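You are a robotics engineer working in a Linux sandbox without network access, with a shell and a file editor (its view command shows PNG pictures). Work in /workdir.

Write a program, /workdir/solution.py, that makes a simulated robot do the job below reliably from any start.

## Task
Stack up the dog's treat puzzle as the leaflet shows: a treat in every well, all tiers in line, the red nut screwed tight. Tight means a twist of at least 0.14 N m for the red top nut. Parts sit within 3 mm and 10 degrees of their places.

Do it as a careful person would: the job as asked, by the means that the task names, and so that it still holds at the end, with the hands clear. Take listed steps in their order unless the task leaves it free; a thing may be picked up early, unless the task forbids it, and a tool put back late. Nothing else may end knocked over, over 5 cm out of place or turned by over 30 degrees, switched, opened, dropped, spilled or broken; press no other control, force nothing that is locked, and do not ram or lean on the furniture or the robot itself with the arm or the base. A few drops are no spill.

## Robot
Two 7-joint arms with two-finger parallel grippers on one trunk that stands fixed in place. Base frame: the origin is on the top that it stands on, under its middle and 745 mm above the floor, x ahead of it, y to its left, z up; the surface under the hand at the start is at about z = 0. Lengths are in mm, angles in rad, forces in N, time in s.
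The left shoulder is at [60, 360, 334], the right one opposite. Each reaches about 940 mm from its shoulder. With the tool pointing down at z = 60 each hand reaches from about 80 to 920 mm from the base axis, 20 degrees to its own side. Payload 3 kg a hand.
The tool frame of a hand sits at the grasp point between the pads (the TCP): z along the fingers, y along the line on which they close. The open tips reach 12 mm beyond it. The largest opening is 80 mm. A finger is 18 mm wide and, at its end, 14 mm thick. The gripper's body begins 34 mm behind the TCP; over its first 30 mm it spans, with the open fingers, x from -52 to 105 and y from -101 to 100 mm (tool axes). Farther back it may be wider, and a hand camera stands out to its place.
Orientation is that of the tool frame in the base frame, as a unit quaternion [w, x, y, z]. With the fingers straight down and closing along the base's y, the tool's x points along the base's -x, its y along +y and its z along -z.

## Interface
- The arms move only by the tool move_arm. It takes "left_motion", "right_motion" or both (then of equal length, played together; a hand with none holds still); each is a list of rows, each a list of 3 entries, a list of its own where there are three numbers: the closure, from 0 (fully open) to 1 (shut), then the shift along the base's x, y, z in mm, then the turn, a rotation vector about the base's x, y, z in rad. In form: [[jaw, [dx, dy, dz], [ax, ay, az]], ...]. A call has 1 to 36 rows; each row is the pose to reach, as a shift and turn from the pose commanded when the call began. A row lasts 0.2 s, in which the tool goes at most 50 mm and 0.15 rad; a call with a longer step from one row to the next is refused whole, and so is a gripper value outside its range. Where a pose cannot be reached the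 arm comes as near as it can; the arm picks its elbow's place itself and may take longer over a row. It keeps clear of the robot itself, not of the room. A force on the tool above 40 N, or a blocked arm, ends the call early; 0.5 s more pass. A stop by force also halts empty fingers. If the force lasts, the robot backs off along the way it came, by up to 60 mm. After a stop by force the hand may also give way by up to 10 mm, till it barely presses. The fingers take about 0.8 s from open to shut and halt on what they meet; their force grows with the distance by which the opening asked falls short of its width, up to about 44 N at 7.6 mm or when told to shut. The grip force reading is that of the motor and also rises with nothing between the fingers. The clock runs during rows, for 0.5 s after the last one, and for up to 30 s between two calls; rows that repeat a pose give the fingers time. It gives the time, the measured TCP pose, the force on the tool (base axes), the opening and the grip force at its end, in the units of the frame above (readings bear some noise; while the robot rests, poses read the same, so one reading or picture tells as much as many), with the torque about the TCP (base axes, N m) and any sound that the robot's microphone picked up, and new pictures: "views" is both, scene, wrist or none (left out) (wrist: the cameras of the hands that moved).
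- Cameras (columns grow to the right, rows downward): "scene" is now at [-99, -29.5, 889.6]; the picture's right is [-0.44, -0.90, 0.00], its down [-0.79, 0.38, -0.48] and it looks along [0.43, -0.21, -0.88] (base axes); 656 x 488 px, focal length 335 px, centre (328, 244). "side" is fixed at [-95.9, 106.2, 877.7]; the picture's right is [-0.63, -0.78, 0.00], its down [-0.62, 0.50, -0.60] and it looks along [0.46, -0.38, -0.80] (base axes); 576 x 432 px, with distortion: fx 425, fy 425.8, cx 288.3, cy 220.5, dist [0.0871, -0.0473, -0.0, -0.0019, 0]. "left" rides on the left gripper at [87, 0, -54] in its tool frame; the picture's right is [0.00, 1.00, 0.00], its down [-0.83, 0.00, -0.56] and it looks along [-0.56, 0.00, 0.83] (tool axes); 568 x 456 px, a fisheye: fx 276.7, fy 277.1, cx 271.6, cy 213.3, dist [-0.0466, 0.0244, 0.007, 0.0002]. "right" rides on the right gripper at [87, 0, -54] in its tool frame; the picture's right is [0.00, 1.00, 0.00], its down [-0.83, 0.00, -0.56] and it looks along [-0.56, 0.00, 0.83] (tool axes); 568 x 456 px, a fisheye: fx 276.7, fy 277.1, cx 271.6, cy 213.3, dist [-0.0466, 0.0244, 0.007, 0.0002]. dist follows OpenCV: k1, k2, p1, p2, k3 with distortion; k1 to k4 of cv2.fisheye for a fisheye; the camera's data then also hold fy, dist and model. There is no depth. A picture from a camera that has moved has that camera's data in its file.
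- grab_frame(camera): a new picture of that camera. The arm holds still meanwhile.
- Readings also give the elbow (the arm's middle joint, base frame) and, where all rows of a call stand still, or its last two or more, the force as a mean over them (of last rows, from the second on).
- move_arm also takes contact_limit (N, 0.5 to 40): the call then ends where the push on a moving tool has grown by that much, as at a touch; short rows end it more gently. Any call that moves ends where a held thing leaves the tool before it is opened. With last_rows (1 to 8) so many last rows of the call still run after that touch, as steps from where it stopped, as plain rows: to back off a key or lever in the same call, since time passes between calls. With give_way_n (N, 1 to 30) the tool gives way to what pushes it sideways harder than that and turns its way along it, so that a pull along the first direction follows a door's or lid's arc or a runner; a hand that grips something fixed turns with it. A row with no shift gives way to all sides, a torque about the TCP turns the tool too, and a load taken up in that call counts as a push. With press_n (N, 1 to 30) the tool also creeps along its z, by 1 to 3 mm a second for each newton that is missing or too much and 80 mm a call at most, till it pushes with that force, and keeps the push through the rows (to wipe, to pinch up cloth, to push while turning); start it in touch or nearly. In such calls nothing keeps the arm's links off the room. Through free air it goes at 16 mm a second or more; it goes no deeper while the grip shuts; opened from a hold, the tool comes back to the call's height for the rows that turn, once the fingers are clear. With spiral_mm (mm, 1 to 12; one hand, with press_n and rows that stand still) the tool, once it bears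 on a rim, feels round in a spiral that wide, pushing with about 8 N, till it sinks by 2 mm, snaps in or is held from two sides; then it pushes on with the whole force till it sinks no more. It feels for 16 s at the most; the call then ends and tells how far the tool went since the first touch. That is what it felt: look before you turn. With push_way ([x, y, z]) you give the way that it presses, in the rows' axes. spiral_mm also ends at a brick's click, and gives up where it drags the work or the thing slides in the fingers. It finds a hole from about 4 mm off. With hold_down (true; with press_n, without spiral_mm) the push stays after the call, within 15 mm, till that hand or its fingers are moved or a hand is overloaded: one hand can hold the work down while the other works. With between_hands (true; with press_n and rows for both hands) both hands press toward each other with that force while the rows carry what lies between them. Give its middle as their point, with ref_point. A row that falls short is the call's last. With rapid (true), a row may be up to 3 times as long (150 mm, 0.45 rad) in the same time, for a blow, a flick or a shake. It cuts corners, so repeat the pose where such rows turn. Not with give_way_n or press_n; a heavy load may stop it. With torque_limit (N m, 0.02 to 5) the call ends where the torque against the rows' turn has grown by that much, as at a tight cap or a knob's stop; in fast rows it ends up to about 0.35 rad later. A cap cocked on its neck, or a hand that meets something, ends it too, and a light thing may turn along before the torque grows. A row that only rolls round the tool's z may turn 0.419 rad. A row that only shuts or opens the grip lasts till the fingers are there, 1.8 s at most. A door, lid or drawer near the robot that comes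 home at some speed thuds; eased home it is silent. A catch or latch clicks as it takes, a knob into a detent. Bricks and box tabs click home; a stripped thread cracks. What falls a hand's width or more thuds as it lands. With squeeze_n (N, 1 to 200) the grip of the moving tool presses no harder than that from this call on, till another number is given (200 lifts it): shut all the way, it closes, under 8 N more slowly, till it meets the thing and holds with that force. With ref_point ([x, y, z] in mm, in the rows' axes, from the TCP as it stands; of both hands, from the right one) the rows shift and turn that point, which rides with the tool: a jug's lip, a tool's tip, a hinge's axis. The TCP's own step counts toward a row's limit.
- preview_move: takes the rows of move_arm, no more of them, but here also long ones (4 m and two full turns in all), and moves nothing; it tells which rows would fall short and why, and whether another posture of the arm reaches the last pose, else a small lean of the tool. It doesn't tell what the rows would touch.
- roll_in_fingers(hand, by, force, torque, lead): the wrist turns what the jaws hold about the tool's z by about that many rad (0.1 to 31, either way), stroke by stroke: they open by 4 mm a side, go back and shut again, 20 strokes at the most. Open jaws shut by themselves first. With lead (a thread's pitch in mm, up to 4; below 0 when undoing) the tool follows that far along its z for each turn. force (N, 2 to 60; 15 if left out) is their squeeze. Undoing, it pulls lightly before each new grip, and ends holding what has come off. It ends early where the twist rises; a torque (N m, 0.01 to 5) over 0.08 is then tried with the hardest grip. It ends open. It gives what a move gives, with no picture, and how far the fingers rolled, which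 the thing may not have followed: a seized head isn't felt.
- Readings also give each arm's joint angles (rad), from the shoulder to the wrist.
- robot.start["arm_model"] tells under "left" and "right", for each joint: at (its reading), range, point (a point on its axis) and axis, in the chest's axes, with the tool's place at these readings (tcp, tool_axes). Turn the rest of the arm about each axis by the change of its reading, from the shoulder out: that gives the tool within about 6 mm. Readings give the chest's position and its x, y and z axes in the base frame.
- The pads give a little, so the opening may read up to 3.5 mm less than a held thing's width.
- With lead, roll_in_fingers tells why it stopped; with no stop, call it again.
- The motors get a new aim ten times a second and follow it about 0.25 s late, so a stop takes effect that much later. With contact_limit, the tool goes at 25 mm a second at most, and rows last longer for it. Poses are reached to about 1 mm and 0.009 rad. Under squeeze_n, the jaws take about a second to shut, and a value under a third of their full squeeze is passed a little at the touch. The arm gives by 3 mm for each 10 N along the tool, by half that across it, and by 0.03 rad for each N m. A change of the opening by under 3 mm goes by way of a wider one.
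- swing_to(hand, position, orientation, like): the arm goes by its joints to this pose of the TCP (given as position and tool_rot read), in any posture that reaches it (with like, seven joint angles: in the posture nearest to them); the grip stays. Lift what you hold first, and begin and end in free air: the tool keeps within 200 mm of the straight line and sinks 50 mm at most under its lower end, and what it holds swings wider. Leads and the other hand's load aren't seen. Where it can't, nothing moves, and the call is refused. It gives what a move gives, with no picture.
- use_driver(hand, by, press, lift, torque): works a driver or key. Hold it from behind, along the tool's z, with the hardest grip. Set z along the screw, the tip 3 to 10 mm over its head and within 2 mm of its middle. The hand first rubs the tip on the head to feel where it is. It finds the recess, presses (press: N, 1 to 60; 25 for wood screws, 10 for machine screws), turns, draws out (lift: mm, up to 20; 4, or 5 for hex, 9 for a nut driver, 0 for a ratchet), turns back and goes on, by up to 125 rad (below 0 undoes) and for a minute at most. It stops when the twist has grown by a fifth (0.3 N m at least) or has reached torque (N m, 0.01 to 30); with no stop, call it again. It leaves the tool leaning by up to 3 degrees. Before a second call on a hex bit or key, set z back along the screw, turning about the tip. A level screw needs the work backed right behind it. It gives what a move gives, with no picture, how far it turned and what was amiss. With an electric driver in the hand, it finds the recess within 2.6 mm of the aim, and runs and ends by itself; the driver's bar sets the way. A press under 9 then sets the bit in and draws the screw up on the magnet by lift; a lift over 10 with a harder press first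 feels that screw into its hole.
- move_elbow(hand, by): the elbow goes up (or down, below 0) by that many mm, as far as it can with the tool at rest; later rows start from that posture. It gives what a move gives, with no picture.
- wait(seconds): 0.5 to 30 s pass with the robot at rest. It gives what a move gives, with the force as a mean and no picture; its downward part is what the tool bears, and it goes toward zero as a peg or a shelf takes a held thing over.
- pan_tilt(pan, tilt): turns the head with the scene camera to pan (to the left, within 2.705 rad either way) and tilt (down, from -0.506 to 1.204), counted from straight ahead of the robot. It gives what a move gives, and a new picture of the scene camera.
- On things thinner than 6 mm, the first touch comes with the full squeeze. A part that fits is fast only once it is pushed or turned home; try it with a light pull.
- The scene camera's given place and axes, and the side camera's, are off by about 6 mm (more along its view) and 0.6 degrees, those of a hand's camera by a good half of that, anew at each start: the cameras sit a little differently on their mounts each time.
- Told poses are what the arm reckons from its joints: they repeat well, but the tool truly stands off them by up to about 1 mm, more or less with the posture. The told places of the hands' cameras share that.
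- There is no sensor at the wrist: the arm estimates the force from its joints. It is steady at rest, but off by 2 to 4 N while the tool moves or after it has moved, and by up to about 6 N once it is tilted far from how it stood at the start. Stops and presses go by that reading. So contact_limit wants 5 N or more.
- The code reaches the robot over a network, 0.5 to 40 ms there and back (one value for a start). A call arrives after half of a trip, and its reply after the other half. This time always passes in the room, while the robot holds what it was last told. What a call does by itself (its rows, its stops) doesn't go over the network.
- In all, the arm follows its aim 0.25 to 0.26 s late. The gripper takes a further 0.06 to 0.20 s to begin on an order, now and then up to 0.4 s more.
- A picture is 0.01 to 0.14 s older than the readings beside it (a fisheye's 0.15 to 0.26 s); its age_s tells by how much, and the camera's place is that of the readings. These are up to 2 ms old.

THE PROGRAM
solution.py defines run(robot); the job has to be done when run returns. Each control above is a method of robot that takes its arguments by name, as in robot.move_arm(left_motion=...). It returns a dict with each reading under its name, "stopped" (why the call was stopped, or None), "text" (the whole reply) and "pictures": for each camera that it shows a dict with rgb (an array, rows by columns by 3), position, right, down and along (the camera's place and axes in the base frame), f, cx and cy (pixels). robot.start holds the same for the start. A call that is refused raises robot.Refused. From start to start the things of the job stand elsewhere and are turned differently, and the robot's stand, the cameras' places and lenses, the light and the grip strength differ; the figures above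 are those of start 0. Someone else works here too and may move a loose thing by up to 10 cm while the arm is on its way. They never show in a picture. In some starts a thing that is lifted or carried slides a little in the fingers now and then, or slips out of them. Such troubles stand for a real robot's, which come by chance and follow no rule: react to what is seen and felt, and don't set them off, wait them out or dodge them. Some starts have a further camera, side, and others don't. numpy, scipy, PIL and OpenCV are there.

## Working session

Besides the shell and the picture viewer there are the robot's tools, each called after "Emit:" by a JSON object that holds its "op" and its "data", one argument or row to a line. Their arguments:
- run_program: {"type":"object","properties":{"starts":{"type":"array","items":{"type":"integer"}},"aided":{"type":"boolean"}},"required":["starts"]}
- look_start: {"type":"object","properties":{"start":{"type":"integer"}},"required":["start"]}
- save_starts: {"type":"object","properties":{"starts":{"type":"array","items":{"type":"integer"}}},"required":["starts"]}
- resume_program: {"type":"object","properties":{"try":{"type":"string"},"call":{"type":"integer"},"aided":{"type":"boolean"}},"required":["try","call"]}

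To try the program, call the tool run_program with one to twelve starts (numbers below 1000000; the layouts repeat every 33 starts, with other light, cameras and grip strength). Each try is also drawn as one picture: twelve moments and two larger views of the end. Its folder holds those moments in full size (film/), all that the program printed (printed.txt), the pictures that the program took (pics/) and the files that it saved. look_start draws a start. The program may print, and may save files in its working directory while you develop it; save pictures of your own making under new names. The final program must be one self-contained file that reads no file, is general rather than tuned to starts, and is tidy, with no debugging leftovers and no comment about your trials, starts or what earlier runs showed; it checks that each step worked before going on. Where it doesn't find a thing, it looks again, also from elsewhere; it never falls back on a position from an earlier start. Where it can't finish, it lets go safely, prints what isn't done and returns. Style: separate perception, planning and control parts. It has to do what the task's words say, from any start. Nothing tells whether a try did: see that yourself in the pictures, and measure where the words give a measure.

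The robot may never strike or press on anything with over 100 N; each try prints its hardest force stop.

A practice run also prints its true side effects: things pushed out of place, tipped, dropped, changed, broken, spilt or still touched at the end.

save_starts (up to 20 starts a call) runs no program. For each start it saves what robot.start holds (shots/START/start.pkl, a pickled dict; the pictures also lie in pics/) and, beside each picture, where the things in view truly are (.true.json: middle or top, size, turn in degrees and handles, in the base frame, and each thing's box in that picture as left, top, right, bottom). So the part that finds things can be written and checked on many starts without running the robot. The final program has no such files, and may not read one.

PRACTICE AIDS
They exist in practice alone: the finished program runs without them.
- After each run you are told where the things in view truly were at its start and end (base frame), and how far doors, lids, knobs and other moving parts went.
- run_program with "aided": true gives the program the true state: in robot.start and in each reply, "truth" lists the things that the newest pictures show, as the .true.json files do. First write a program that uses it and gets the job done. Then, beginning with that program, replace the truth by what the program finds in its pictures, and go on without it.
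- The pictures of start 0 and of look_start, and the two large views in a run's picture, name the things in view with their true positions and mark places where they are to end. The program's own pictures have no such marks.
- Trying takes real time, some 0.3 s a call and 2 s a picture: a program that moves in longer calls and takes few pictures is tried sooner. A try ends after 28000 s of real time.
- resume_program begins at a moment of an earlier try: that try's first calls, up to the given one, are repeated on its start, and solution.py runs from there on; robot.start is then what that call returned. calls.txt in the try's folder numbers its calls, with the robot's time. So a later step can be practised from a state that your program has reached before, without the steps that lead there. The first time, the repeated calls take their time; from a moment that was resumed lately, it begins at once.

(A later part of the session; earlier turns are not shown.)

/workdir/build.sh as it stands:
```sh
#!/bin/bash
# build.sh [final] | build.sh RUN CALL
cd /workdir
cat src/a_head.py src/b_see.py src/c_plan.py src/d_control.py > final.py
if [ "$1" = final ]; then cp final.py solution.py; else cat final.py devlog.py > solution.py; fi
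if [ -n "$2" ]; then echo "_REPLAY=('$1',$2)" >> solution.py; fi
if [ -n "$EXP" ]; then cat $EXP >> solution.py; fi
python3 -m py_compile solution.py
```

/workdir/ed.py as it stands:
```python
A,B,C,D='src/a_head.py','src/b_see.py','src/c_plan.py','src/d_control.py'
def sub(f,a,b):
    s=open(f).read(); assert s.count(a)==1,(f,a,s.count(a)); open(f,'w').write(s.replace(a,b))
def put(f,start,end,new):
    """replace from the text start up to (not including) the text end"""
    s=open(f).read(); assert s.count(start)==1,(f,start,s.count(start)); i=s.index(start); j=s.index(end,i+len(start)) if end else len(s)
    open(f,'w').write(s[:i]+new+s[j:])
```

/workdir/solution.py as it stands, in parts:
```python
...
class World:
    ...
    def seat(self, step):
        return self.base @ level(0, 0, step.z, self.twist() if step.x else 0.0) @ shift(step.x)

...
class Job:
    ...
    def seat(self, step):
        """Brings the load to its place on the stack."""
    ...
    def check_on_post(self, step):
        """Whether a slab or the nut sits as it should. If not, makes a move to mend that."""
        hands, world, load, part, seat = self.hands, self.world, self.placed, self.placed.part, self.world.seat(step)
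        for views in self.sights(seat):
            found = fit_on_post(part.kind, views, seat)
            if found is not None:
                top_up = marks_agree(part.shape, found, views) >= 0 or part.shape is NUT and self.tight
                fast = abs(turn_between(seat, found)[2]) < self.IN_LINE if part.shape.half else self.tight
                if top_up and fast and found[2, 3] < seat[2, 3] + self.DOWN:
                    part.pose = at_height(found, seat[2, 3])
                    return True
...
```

```bash
cd /workdir && sed -n 1,330p src/b_see.py
```

```text
# ======================================================================================
# Perception
# ======================================================================================

def ramp(values, low, high):
    return np.clip((values - low) / (high - low), 0, 1)


class Unknown:
    """A pose to be fitted, with a first belief: its spread in shift and turn along given axes."""

    def __init__(self, pose, spread, axes=None):
        self.pose, self.belief = pose.copy(), pose.copy()
        self.spread = np.asarray(spread, float)
        self.axes = np.eye(3) if axes is None else axes

    def prior(self):
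        """The belief's information matrix, and the step that would lead back to it."""
        axes = np.kron(np.eye(2), self.axes)
        back = np.r_[self.belief[:3, 3] - self.pose[:3, 3], turn_between(self.pose, self.belief)]
        return axes @ np.diag(self.spread ** -2) @ axes.T, back

    def step(self, change):
        self.pose = frame(turn(change[3:]) @ self.pose[:3, :3], self.pose[:3, 3] + change[:3])


class Camera:
    """What is learned of one camera: how it really sits on its mount, and its white."""

    def __init__(self):
        self.mount = Unknown(np.eye(4), (3, 3, 5, 0.006, 0.006, 0.006))
        self.white = np.full(3, 200.0)


class View:
    """One picture with its geometry, and colour layers that run from 0 to 1."""
    LENS_CIRCLE, HAND_ROW = 278, 378

    def __init__(self, picture, camera, tool=None, opening=None):
        self.rgb, self.camera, self.tool = np.asarray(picture["rgb"]), camera, tool
        axes = np.array([picture["right"], picture["down"], picture["along"]], float).T
        self.told = frame(Rotation.from_matrix(axes).as_matrix(), picture["position"])
        self.focal = np.array([picture["f"], picture.get("fy", picture["f"])])
        self.centre = np.array([picture["cx"], picture["cy"]])
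        self.fisheye = picture["dist"] if picture.get("model") == "fisheye" else None
        self.sway = Unknown(np.eye(4), (0.4, 0.4, 0.4, 0.001, 0.001, 0.001))  # of the arm, off its readings
        self.white, self.opening, self.layers = camera.white, opening, {}
        self.mask_hand()

    def mask_hand(self):
        self.clear = np.zeros(self.rgb.shape[:2], np.uint8)
        self.clear[2:-2, 2:-2] = 1
        if self.tool is not None:
            rows, columns = np.indices(self.clear.shape)
            x, y = columns - self.centre[0], rows - self.centre[1]
            self.clear[(np.hypot(x, y) > self.LENS_CIRCLE) | (rows > self.HAND_ROW - x * x / 900)] = 0
            for corners in box_corners(hand_boxes(self.opening)[:4]):
                self.blot(self.clear, carry(self.tool, corners))

    @property
    def pose(self):
        return self.told @ self.camera.mount.pose @ self.sway.pose

    def project(self, points):
        local = carry(inverse(self.pose), points)
        if self.fisheye is None:
            return local[..., :2] / np.maximum(local[..., 2:], 1.0) * self.focal + self.centre
        off_axis = np.maximum(np.hypot(local[..., 0], local[..., 1]), 1e-9)
        angle = np.arctan2(off_axis, local[..., 2])
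        bent = angle * np.polyval([*self.fisheye[::-1], 1], np.minimum(angle, 1.3) ** 2)
        return local[..., :2] * (bent / off_axis)[..., None] * self.focal + self.centre

    def blot(self, mask, points):
        """Sets a mask to 0 over the outline of a convex thing."""
        pixels = np.clip(self.project(points), -5000, 5000).round().astype(np.int32)
        cv2.fillConvexPoly(mask, cv2.convexHull(pixels), 0)

    def without(self, solids):
        """A copy in which these (prism, pose) pairs are masked out."""
        view = copy.copy(self)
        view.clear = self.clear.copy()
        for shape, pose in solids:
            self.blot(view.clear, carry(pose, shape.rims()))
        return view

    @staticmethod
    def read(image, pixels, smooth=True):
        flat = np.clip(pixels, -9, 9999).reshape(-1, pixels.shape[-2], 2).astype(np.float32)
        values = cv2.remap(image, flat, None, cv2.INTER_LINEAR if smooth else cv2.INTER_NEAREST)
        return values.reshape(pixels.shape[:-1] + image.shape[2:])

    def sees(self, points):
        return self.read(self.clear, self.project(points), smooth=False) > 0

    def balance(self, board=None):
        """Takes white from the board, or else from what is brightest in the picture."""
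        if board is None:
            colours = self.rgb[self.clear > 0][::7].astype(float)
        else:
            points = carry(board, np.mgrid[-295:296:8, -140:141:8, :1].reshape(3, -1).T)
            pixels = self.project(points)[self.sees(points)]
            count, _ = np.histogramdd(pixels, (36, 30), ((0, 660), (0, 490)))
            colours = self.read(self.rgb, pixels).astype(float) if (count > 0).sum() > 40 else np.zeros((0, 3))
        colours = colours[np.ptp(np.log(colours + 5), axis=1) < 0.4]
        if len(colours) > 30:
            brightness = colours.min(1)
            low, high = np.percentile(brightness, (70, 95) if board is None else (45, 90))
            self.white = self.camera.white = np.median(colours[(brightness >= low) & (brightness <= high)], 0)
            self.layers.clear()

    def layer(self, name, pixels):
        """The values of a colour layer at these pixels."""
        if not self.layers:
            self.layers.update(colour_layers(self.rgb, self.white))
        return self.read(self.layers[name], pixels) / np.float32(255)


def colour_layers(rgb, white):
    """How much each pixel looks like each thing, from 0 to 255. Wood, treats and the orange tier share
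    their hue, and are told apart by how red they are for their brightness."""
    logs = np.log(cv2.GaussianBlur(rgb / np.float32(white), (0, 0), 0.8) + 0.04)
    red, yellow, light = logs[..., 0] - logs[..., 1], logs[..., 1] - logs[..., 2], logs.mean(2)
    hue, strength = np.degrees(np.arctan2(yellow, red)), np.hypot(red, yellow)

    def hued(middle, width, least):
        return ramp(np.abs(wrap(hue - middle, 360)), width + 5, width - 5) * ramp(strength, 0.6 * least, 1.4 * least)

    over_wood = red - np.interp(light, (-1.5, -0.7, -0.3, 0.1), (0.36, 0.28, 0.21, 0.09))
    over_treat = red - np.interp(light, (-1.5, -0.8, -0.4, 0.0), (0.68, 0.50, 0.32, 0.10))
    warm = hued(47, 19, 0.25) * ramp(over_wood, 0.03, 0.19)
    grey = ramp(strength, 0.24, 0.12)
    layers = {
        "teal": hued(180, 35, 0.25), "purple": hued(-60, 28, 0.18), "yellow": hued(84, 13, 0.5),
        "red": hued(6, 18, 0.5), "treat": warm, "orange": warm * ramp(over_treat, -0.12, 0.1),
        "wood": hued(55, 22, 0.2) * (1 - warm), "pale": grey * ramp(light, -1.0, -0.6),
        "dark": ramp(strength, 0.4, 0.25) * ramp(light, -0.3, -0.8),
    }
    light = np.int16(255 * light)
    return {"light": light, "shade": -light, **{name: np.uint8(255 * layer) for name, layer in layers.items()}}


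# ---- fitting outlines ----

class Body(Unknown):
    """A rigid thing to be fitted: (prism, its place in the thing, colour layer) for each piece."""

    def __init__(self, pieces, pose, spread, axes=None, views=None):
        super().__init__(pose, spread, axes)
        self.pieces, self.views = pieces, views
        self.quality, self.seen = 0.0, 0.0


def prism_edges(shape, pose, eye, layer, spacing):
    """(layer, points, tangents, outward directions) for the edges of a prism that an eye sees.
    Across each edge, going outward, the layer's value falls."""
    eye = carry(inverse(pose), eye)
    points, normals = shape.outline(spacing)
    tangents = np.cross(UP, normals)
    profile = shape.profile()
    slopes = [(0, -1), *[(z1 - z0, in1 - in0) for (in0, z0), (in1, z1) in zip(profile, profile[1:])], (0, 1)]
    faces = [unit(normals * out + UP * up) for out, up in slopes]
    edges = []
    for (inset, z), below, above in zip(profile, faces, faces[1:]):
        rim = points - normals * inset + UP * z
        outline = (((eye - rim) * below).sum(1) > 0) != (((eye - rim) * above).sum(1) > 0)
        edges.append((layer, rim[outline], tangents[outline], (below + above)[outline]))
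    if not shape.half and np.hypot(*eye[:2]) > shape.radius:
        foot, top = (z for inset, z in profile if not inset)
        zs = np.arange(foot + 1.5, top - 1, spacing)
        for way in (1, -1):
            normal = about_z(np.arctan2(eye[1], eye[0]) + way * np.arccos(shape.radius / np.hypot(*eye[:2])))[:, 0]
            line = normal * shape.radius + np.outer(zs, UP)
            edges.append((layer, line, 0 * line + UP, 0 * line + normal))
    if abs(eye[2]) > shape.height / 2:
        for x, radius in shape.openings if eye[2] > 0 else shape.underside:
            ring, normals = Prism(0, radius, 0).outline(spacing)
            middle = (x, 0, np.sign(eye[2]) * shape.height / 2)
            edges.append(("shade", ring + middle, np.cross(UP, normals), normals))
    axes = pose[:3, :3].T
    return [(name, carry(pose, where), along @ axes, out @ axes) for name, where, along, out in edges if len(where)]


def find_edges(view, layer, points, tangents, outward, search):
    """Looks across predicted edges. For those in sight it gives the points, how the picture
    position answers to their shift, the distance to the edge found (px), and its strength."""
    both = view.project(points + np.vstack([np.zeros(3), np.eye(3)])[:, None] * 0.5)
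    pixels, slopes = both[0], (both[1:] - both[0]).transpose(1, 2, 0) * 2
    along = unit(np.einsum("nij,nj->ni", slopes, tangents))
    normals = along[:, ::-1] * (1, -1)
    answer = np.einsum("ni,nij->nj", normals, slopes)
    sign = np.where((answer * outward).sum(1) < 0, -1.0, 1.0)[:, None]
    normals, answer = normals * sign, answer * sign
    offsets = np.arange(-search - 3, search + 3.1, 0.5)
    lines = pixels[:, None] + offsets[:, None] * normals[:, None]
    clear = view.read(view.clear, lines, smooth=False) > 0
    seen = clear[:, np.abs(offsets) <= 2].all(1)
    if not seen.any():
        return points[:0], answer[:0], offsets[:0], offsets[:0]
    lines, clear = lines[seen], clear[seen]
    values = view.layer(layer, lines)
    fall = np.clip(np.roll(values, 5, 1) - np.roll(values, -5, 1), 0, 1)
    colours = np.sqrt(view.read(view.rgb, lines) / view.white)
    change = np.linalg.norm(gaussian_filter1d(colours, 1.8, axis=1, order=1), axis=2)
    score = change * np.minimum(fall, 0.4) * clear * (np.abs(offsets) <= search)
    best = np.clip((score / (1 + (offsets / search) ** 2)).argmax(1), 1, len(offsets) - 2)
    rows = np.arange(len(best))
    before, at, after = (change[rows, best + k] for k in (-1, 0, 1))
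    nudge = np.clip((after - before) / np.maximum(2 * (2 * at - before - after), 1e-6), -1, 1) * 0.5
    strength = ramp(fall[rows, best], 0.08, 0.35) * (score[rows, best] > 0)
    return points[seen], answer[seen], offsets[best] + nudge, strength


def fit(bodies, views, searches=(8, 5, 3, 2), cameras=False):
    """Moves bodies, and the cameras too if asked, till their edges lie on those in the pictures."""
    unknowns = list(bodies)
    if cameras:
        unknowns += [*{view.camera.mount for view in views}, *(view.sway for view in views)]
    slots = {unknown: slice(6 * k, 6 * k + 6) for k, unknown in enumerate(unknowns)}
    for search in searches:
        information, pull = np.zeros((6 * len(unknowns),) * 2), np.zeros(6 * len(unknowns))
        for body in bodies:
            agreeing = expected = seen = 0.0
            for view in body.views or views:
                eye = view.pose[:3, 3]
                spacing = max(2.0, np.linalg.norm(body.pose[:3, 3] - eye) / 85)
                for shape, place, layer in body.pieces:
                    wide = 3 if shape.half > 100 else 1
                    for name, *edge in prism_edges(shape, body.pose @ place, eye, layer, spacing * wide):
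                        points, answer, distance, strength = find_edges(view, name, *edge, search)
                        weight = strength / (1 + (distance / (0.2 + 0.3 * search)) ** 2) ** 1.5
                        rows = np.zeros((len(points), len(pull)))
                        rows[:, slots[body]] = np.c_[answer, np.cross(points - body.pose[:3, 3], answer)]
                        if cameras:
                            axes = view.told[:3, :3]
                            rows[:, slots[view.camera.mount]] = rows[:, slots[view.sway]] = -np.c_[
                                answer @ axes, np.cross(points - eye, answer) @ axes]
                        information += rows.T @ (rows * weight[:, None]) * 0.5
                        pull += rows.T @ (weight * distance) * 0.5
                        agreeing += (strength * np.exp(-(distance / 1.3) ** 2)).sum()
                        expected, seen = expected + len(edge[0]), seen + len(points)
            body.quality, body.seen = agreeing / max(seen, 12), seen / max(expected, 1)
        for unknown in unknowns:
            slot, (prior, back) = slots[unknown], unknown.prior()
            information[slot, slot] += prior
            pull[slot] += prior @ back
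        change = np.linalg.solve(information, pull)
        for unknown in unknowns:
            unknown.step(change[slots[unknown]])


LYING = (30, 30, 0.1, 0.001, 0.001, 0.5)  # the spread of a thing that lies flat on a known surface


def board_body(pose):
    return Body([(BOARD, shift(z=-BOARD.height / 2), "pale")], pose, LYING)


def leaflet_body(pose):
    return Body([(SHEET, SHEET_PLACE, "pale")], pose, LYING)


def base_body(pose, bare=True):
    wells = [(BOSS, BASE[1][1], "dark")] if bare else []
    return Body([(PLATE, BASE[0][1], "dark")] + wells, pose, LYING)


def part_body(kind, pose, spread=LYING, axes=None):
    return Body([(SHAPES[kind], np.eye(4), kind)], pose, spread, axes)


# ---- searching from above ----

class Plan:
    """A raster over the table, onto which pictures are laid as if seen from straight above."""

    def __init__(self, centre, reach, step):
        self.step = step
        offsets = np.arange(-reach, reach + step, step, dtype=float)
        xs, ys = np.meshgrid(centre[0] + offsets, centre[1] + offsets)
        self.points = np.stack([xs, ys, 0 * xs], -1)

    def lay(self, views, layer, heights, masks=None):
        """The mean of a layer over the views, at the given heights; near views count for more."""
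        points = self.points + np.multiply.outer(heights, UP)
        total, weights = np.zeros(points.shape[:2]), 1e-3
        for k, view in enumerate(views):
            pixels = view.project(points)
            weight = view.read(view.clear if masks is None else masks[k], pixels, smooth=False)
            weight = weight * (300 / np.linalg.norm(points - view.pose[:3, 3], axis=-1)) ** 3
            total, weights = total + weight * view.layer(layer, pixels), weights + weight
        return (total / weights).astype(np.float32)

    def match(self, image, zones, reach, yaws):
        """For each cell the best score of a pattern over the yaws, and that yaw. zones gives
        (weight, mask) pairs for points in the pattern's frame."""
        offsets = np.arange(-(reach // self.step), reach // self.step + 1) * self.step
        xs, ys = np.meshgrid(offsets, offsets)
        scores = []
        for yaw in yaws:
            local = np.stack([xs, ys, 0 * xs], -1) @ about_z(yaw)
            kernel = sum(weight * mask / mask.sum() for weight, mask in zones(local))
            scores.append(cv2.filter2D(image, -1, kernel.astype(np.float32), borderType=cv2.BORDER_CONSTANT))
        return np.max(scores, 0), np.asarray(yaws)[np.argmax(scores, 0)]

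    def peaks(self, match, least, count=1):
        """(score, level pose at z = 0) of the best matches."""
        score, yaw = match
        cells = np.argwhere((score == maximum_filter(score, int(22 / self.step) | 1)) & (score > least))
        cells = sorted(map(tuple, cells), key=lambda cell: -score[cell])[:count]
        return [(score[cell], level(*self.points[cell], yaw[cell])) for cell in cells]

    def find(self, image, shape, ring, least, count=1, allowed=True):
        """Where an image is high inside a shape's outline and low in a ring round it."""
        def zones(local):
            outside = shape.outside(local)
            return (1, outside < -1), (-1, (outside > 4) & (outside < 4 + ring))

        reach = np.hypot(shape.half, shape.half_across) + shape.radius + ring + 4
        turns = int(np.clip(shape.half / 1.7, 1, 60))
        score, yaw = self.match(image, zones, reach, np.arange(turns) * np.pi / turns)
        return self.peaks((score * allowed, yaw), least, count)


def find_stage(view):
    """The board, the base and the leaflet, roughly, from a picture of the head camera; or None."""
    view.balance()
    eye, axis = view.pose[:3, 3], view.pose[:3, 2]
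    plan = Plan(eye + axis * min(eye[2] / max(-axis[2], 0.1), 1100), 750, 5)
```

```bash
cd /workdir && sed -n 330,630p src/b_see.py
```

```text
    plan = Plan(eye + axis * min(eye[2] / max(-axis[2], 0.1), 1100), 750, 5)

    def laid(layer):
        return plan.lay([view], layer, BOARD.height)

    found = plan.find(laid("pale") - 1.5 * laid("wood"), BOARD, 22, 0.8)
    if not found:
        return None
    board = shift(z=BOARD.height) @ found[0][1]
    view.balance(board)
    off_board = BOARD.outside(carry(inverse(board), plan.points))
    bases = plan.find(plan.lay([view], "dark", BOARD.height + 15), PLATE, 20, 0.4, allowed=off_board < -45)

    def lower_edge(local):
        x, y = np.abs(local[..., 0]) - LEAFLET_WIDTH / 2, local[..., 1]
        return ((1, (x < -5) & (y > 4) & (y < 40)), (-1, (x < 0) & (y < -2) & (y > -20)),
                *[(-0.5, (x > 12) & (x < 40) & (np.abs(y - 2) < 14) & (local[..., 0] * side > 0)) for side in (1, -1)])

    paper = (plan.lay([view], "pale", 0.0) - plan.lay([view], "wood", 0.0)) * (off_board > 4)
    facing = np.arctan2(axis[1], axis[0]) - np.pi / 2
    edges = plan.match(paper, lower_edge, 260, facing + np.radians(np.arange(-100, 101, 2)))
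    leaflets = [(score + 2 * printed(view, pose), pose) for score, pose in plan.peaks(edges, 1.0, 60)]
    if not bases or not leaflets:
        return None
    return World(board, shift(z=BOARD.height) @ bases[0][1], max(leaflets, key=lambda pair: pair[0])[1])


def printed(view, leaflet):
    """How much of the sheet's face is covered with print, if the leaflet stands at this pose."""
    patch = np.mgrid[-45:46:6, -35:36:6, :1].reshape(3, -1).T
    middles = np.mgrid[-150:151:100, -100:61:80, :1].reshape(3, -1).T
    points = carry(leaflet @ SHEET_PLACE, middles[:, None] + patch)
    light = view.layer("light", view.project(points))
    return ramp(np.median(np.abs(np.diff(light)), axis=1), 0.01, 0.05).mean()


def settle_stage(world, views):
    """Fits the board, the base and the leaflet in the hands' pictures, and with them how the
    cameras sit. Returns whether the base was found."""
    for view in views:
        view.balance(world.board)
    board, base, leaflet = board_body(world.board), base_body(world.base), leaflet_body(world.leaflet)
    fit([board, base, leaflet], views, (30, 22, 15, 10, 7))
    world.board, world.base, world.leaflet = board.pose, base.pose, leaflet.pose
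    find_parts(world, views, ("teal", "orange", "purple", "yellow"))
    parts = [part_body(part.kind, part.pose, spread_of(part.pose)) for part in world.parts]
    fit([board, base, *parts], views, (7, 5, 4, 3, 2, 2), cameras=True)
    fit([leaflet], views)
    for view in views:
        view.mask_hand()
    world.board, world.base, world.leaflet, world.parts = board.pose, base.pose, leaflet.pose, []
    return base.quality > 0.3


def spread_of(pose):
    return LYING if slope_of(pose) < 0.02 else (30, 30, 3, 0.1, 0.1, 0.5)


def open_ground(world, view, kind):
    """A mask of the pixels in which a loose part of this kind may show."""
    strip = Prism(LEAFLET_WIDTH / 14, 0, 1, half_across=SHEET.half_across)
    sheet = [(strip, world.leaflet @ SHEET_PLACE @ shift(k * LEAFLET_WIDTH / 7)) for k in range(-3, 4)]
    alike = [(part.shape, part.pose) for part in world.parts if {part.kind, kind} <= {"treat", "orange"}]
    return view.without(sheet + alike).clear


def lowered(world, shape, pose):
    """The pose moved up or down till the part rests on the board or the table."""
    skin = carry(pose, shape.skin(3))
    return shift(z=-(skin[:, 2] - world.ground(skin)).min()) @ pose


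def leaning_body(world, kind, guess, downhill, angle):
    shape = SHAPES[kind]
    axes = np.stack([np.cross(UP, downhill), -downhill, UP], 1)
    pose = frame(turn(axes[:, 0] * angle) @ about_z(yaw_of(guess)), guess[:3, 3])
    spread = (30, 30, 3, 0.1, 0.1, 0.5) if shape.half else (30, 30, 1, 0.08, 0.03, 0.5)
    return part_body(kind, lowered(world, shape, pose), spread, axes)


MARKS = {TIER: (1, WELLS), COVER: (1, WELLS), NUT: (-1, NUT.underside), TREAT: (1, ())}


def marks_agree(shape, pose, views):
    """Above 0 if the pictures show the dark marks on the face that has them at this pose, below 0 if
    on the other face. The marks are a tier's wells, the cover's paw prints and the nut's hole."""
    marked_side, marks = MARKS[shape]
    vote = 0.0
    for view, (x, radius) in product(views, marks):
        facing = unit(carry(inverse(pose), view.pose[:3, 3]) - (x, 0, 0))[2]
        radii = (0.2 * radius, 0.5 * radius, 0.8 * radius, radius + 4.5)
        rings = np.multiply.outer(radii, Prism(0, 1, 0).outline(0.3)[0])
        points = carry(pose, rings + (x, 0, np.sign(facing) * shape.height / 2))
        if abs(facing) > 0.3 and view.sees(points).mean() > 0.9:
            light = view.layer("light", view.project(points))
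            darker = np.median(light[3]) - np.percentile(light[:3], 25)
            vote += facing * marked_side * (2 * ramp(darker, 0.1, 0.4) - 1)
    return vote


def resting_bodies(world, kind, guess):
    """The part near a guess as it would lie flat, and as it would lean on the board's edge or lie on its side."""
    shape, middle, steps = SHAPES[kind], guess[:3, 3], np.eye(3)[:2]
    outward = unit(np.r_[world.off_board(middle + steps) - world.off_board(middle - steps), 0])
    off_board = world.off_board(carry(guess, shape.outline(4)[0]))
    floors = {BOARD.height * (off_board < 0).any(), BOARD.height * (world.off_board(middle) < 6)}
    askew = []
    if np.abs(off_board).min() < 8:
        angles = (0.12, 0.28) if shape.half else (0.42, 0.6)
        leaning = [leaning_body(world, kind, guess, outward, angle) for angle in angles]
        askew += [body for body in leaning if Part(kind, body.pose).foot < 5]
    if not shape.half:
        floor = float(world.support(middle))
        floors = floors | {floor} if floor < 25 else {floor}
        yaws = np.arctan2(outward[1], outward[0]) + np.radians(np.arange(-75, 76, 30))
        askew += [part_body(kind, level(*middle[:2], floor + shape.radius, yaw) @ frame(about_y(np.pi / 2)))
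                  for yaw in yaws]
    return [part_body(kind, level(*middle[:2], z + shape.height / 2, yaw_of(guess))) for z in floors], askew


def tumbled_bodies(kind, guess, views):
    """The part at any height and in any attitude, where its colour shows in all the pictures.
    Each body comes from a random search that narrows down on the best of its draws."""
    shape, dice = SHAPES[kind], np.random.default_rng(0)
    rims = shape.rims(14 if shape.half else 8)
    starts = [(roll, 0, 0) for roll in (0, 0.5, -0.5, 1.1, -1.1, 1.57)] + [(0, 0.8, 0), (0, -0.8, 0)]
    if not shape.half:
        starts = [about_z(yaw)[:, 0] * tilt for tilt in (0.4, 1.1) for yaw in np.arange(6) * np.pi / 3]
    bodies = []
    for start in starts:
        axes = about_z(yaw_of(guess))
        mean, spread = np.r_[guess[:2, 3], 45, 0, 0, 0], np.array([20, 20, 25, 0.08, 0.3, 0.3])
        for _ in range(10):
            draws = dice.normal(mean, spread, (150, 6))
            points = rims @ (axes @ turn(draws[:, 3:]) @ turn(start)).transpose(0, 2, 1) + draws[:, None, :3]
            score = sum(np.maximum(view.layer(kind, view.project(points)), 0.3 * ~view.sees(points)) for view in views)
            best = draws[np.argsort((score * (points[..., 2] > -2)).sum(1))[-20:]]
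            mean, spread = best.mean(0), 0.3 * spread + 0.8 * best.std(0)
        pose = frame(axes @ turn(mean[3:]) @ turn(start), mean[:3])
        bodies.append(part_body(kind, pose, (20, 20, 20, 0.4, 0.4, 0.4)))
    return bodies


def sights_of(world, part, views):
    """The views, with what may hide a part masked out."""
    return [view.without(world.occluders(part, view.pose[:3, 3])) for view in views]


def examine(world, kind, guess, views):
    """The best fit of a part near a guess. Of fits that are about as good, the simpler one wins."""
    shape = SHAPES[kind]

    def best_of(bodies, searches=(9, 6, 4, 3, 2)):
        for body in bodies:
            body.views = sights_of(world, Part(kind, body.pose), views)
            fit([body], [], searches)
        best = max(bodies, key=lambda body: body.quality)
        if (marks_agree(shape, best.pose, views) or best.pose[:3, 2] @ guess[:3, 2]) < 0:
            best.pose, best.belief = turned_over(best.pose), turned_over(best.belief)
            fit([best], [], searches)
        return best

    flat, askew = resting_bodies(world, kind, guess)
    best = flat = best_of(flat)
    askew = best_of(askew + [part_body(kind, guess, spread_of(guess))])
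    if askew.quality > 1.08 * flat.quality:
        best = askew
    if best.quality < 0.75 and len(views) > 1:
        searches = (14, 14, 10, 10, 7, 5, 3) * bool(shape.half) + (9, 7, 7, 5, 5, 4, 3, 2)
        tumbled = best_of(tumbled_bodies(kind, guess, flat.views), searches)
        near = apart(tumbled.pose, guess) < shape.half + shape.radius + 8
        if near and tumbled.quality > best.quality + (0.1 if shape.half else 0.2):
            best = tumbled
    return best


def find_parts(world, views, kinds=("teal", "orange", "purple", "yellow", "red", "treat")):
    """Adds to the world the loose parts that it lacks, as far as these pictures show them."""
    plan = Plan(world.board[:2, 3], 560, 2.5)
    for kind in kinds:
        shape = SHAPES[kind]
        if not world.lacking(kind):
            continue
        floor = world.ground if shape.half else world.support
        masks = [open_ground(world, view, kind) for view in views]
        image = plan.lay(views, kind, floor(plan.points) + shape.height * 0.65, masks)
        found = []
        for score, guess in plan.find(image, shape, 8, 0.2, 2 * world.lacking(kind) + 1):
            part = Part(kind, raised(guess, floor(guess[:3, 3]) + shape.height / 2))
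            part.views = best_views(world, part, views)
            if part.views:
                body = examine(world, kind, part.pose, part.views)
                part.pose = body.pose
                found += [(body.quality + score + 0.05 * len(part.views), part)] * int(body.quality > 0.3)
        for _, part in sorted(found, key=lambda pair: -pair[0]):
            alone = all(np.linalg.norm((part.pose - other.pose)[:3, 3]) > 14 for other in world.parts)
            if world.lacking(kind) and alone:
                world.parts.append(part)


def best_views(world, part, views, count=4):
    """The nearest views that show a part."""
    around = part.pose[:3, 3] + np.array([(0, 0, 0), (9, 0, 0), (-9, 0, 0), (0, 9, 0), (0, -9, 0)])
    showing = [view for view, sight in zip(views, sights_of(world, part, views)) if sight.sees(around).mean() > 0.5]
    return sorted(showing, key=lambda view: np.linalg.norm((view.pose - part.pose)[:3, 3]))[:count]


# ---- following things while the job goes on ----

def follow_parts(world, view, target=None):
    """Refits the loose parts near the camera, and looks for those that are not where they were.
    A target that is not found any more is struck off."""
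    missing = []
    for part in world.loose():
        if part is not target and np.linalg.norm(part.pose[:3, 3] - view.pose[:3, 3]) > 300:
            continue
        body = part_body(part.kind, part.pose, spread_of(part.pose))
        fit([body], sights_of(world, part, [view]), (12, 8, 5, 3, 2))
        if body.seen < 0.4 and part is not target:
            continue
        if body.quality < 0.25:
            missing.append(part)
            continue
        part.views = [view] + part.views[-3:] * int(apart(body.pose, part.pose) < 5)
        if part is target:
            body = examine(world, part.kind, body.pose, part.views)
        else:
            fit([body], sights_of(world, part, part.views), (3, 2))
        part.pose = body.pose
    world.parts = [part for part in world.parts if part not in missing]
    find_parts(world, [view])
    for part in missing:
        if part is not target and world.lacking(part.kind) > (target in missing and part.kind == target.kind):
            world.parts.append(part)


def follow_stack(world, views):
    """Refits the base from its plate and from the top of the stack. Returns whether it was seen."""
    slab, before = world.top_slab(), world.base
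    shape, layer = (slab.shape, slab.kind) if slab else (PLATE, "dark")
    for searches in ((6, 4, 3, 2, 2), (14, 10, 6, 4, 3, 2, 2)):
        slabs = [(part.shape, part.pose) for part in world.parts if part.shape.half]
        top = base = base_body(world.base, bare=slab is None)
        base.views = [view.without(world.post() + slabs) for view in views]
        if slab:
            top = part_body(slab.kind, slab.pose)
            top.views = [view.without(world.post()) for view in views]
        top.spread[2] = 0.6
        fit([base, top] if slab else [base], [], searches)
        if top.quality > 0.3 and top.seen > 0.2:
            yaw = yaw_of(base.pose)
            if slab and (base.quality < 0.55 or base.seen < 0.4):
                yaw = yaw_of(world.base) + turn_between(slab.pose, top.pose)[2]
            world.move_base(level(*top.pose[:2, 3], world.base[2, 3], yaw))
            if slab:
                slab.pose = at_height(top.pose, slab.pose[2, 3])
            return True
        plan = Plan(world.base[:2, 3], 160, 2.5)
        height = slab.pose[2, 3] + shape.height / 2 if slab else BOARD.height + 15
        for _, found in plan.find(plan.lay(views[-1:], layer, height), shape, 10, 0.35):
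            yaw = yaw_of(world.base) + wrap(yaw_of(found) - yaw_of(world.base), np.pi)
            world.move_base(level(*found[:2, 3], world.base[2, 3], yaw))
    world.move_base(before)
    return False


def pinpoint(part, views):
    """Refits a part's place from the pictures of one approach, which share the arm's own error."""
    body = part_body(part.kind, part.pose, (5, 5, 0.6, 0.001, 0.001, 0.05 if part.shape.half else 0.001))
    fit([body], views, (3, 2, 2))
    if body.quality > 0.3:
        part.pose = body.pose


def follow_load(load, view):
    """Refits how the load sits between the fingers. One picture cannot tell how far off a small
    part is, so one that has slid no longer counts as sitting true."""
    slab = bool(load.part.shape.half)
    spread = (6, 1.5, 3, 0.005, 0.1, 0.01) if slab else (5, 2, 0.01, 0.001, 0.001, 0.001)
    near, far = (part_body(load.part.kind, view.tool @ load.in_hand, spread, view.tool[:3, :3]) for _ in range(2))
    fit([near], [view], (6, 4, 3, 2))
    fit([far], [view], (25, 16, 10, 6, 4, 3, 2))
    body = far if far.quality > near.quality + 0.1 else near
    if body.quality < 0.3:
        return
    seen = inverse(view.tool) @ body.pose
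    if slab or abs(seen[0, 3] - load.in_hand[0, 3]) > 3.5:
        load.in_hand, load.square, load.sightings = seen, load.square and slab, []
        return
    load.sightings.append(seen)
    load.in_hand = load.in_hand + (seen - load.in_hand) / (len(load.sightings) + np.array([[1], [0], [1], [1]]))


def fit_disc(views, seat, radius, z, layer):
    """The seat, shifted to where the pictures show a level disc at height z over it; or None."""
    body = Body([(Prism(0, radius, 0.01), shift(z=z), layer)], seat, (5, 5, 0.01, 0.001, 0.001, 0.001))
    fit([body], views, (8, 6, 4, 3, 2))
    return body.pose if body.quality > 0.55 else None


def fit_well(views, seat):
```

```bash
cd /workdir && python3 - <<'E'
from ed import *
sub(D,"hands, world, load, part, seat = self.hands, self.world, self.placed, self.placed.part, self.world.seat(step)","hands, load, part, seat = self.hands, self.placed, self.placed.part, self.world.seat(step)")
E
./build.sh final && cp -r src src_032 && grep -n "def check_on_post" -A36 solution.py | grep -n world; md5sum solution.py
```

```text
3:2318-        hands, load, part, seat = self.hands, self.placed, self.placed.part, self.world.seat(step)
3526e4cbdc699f7efc9a090c0824ffc6  solution.py
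```

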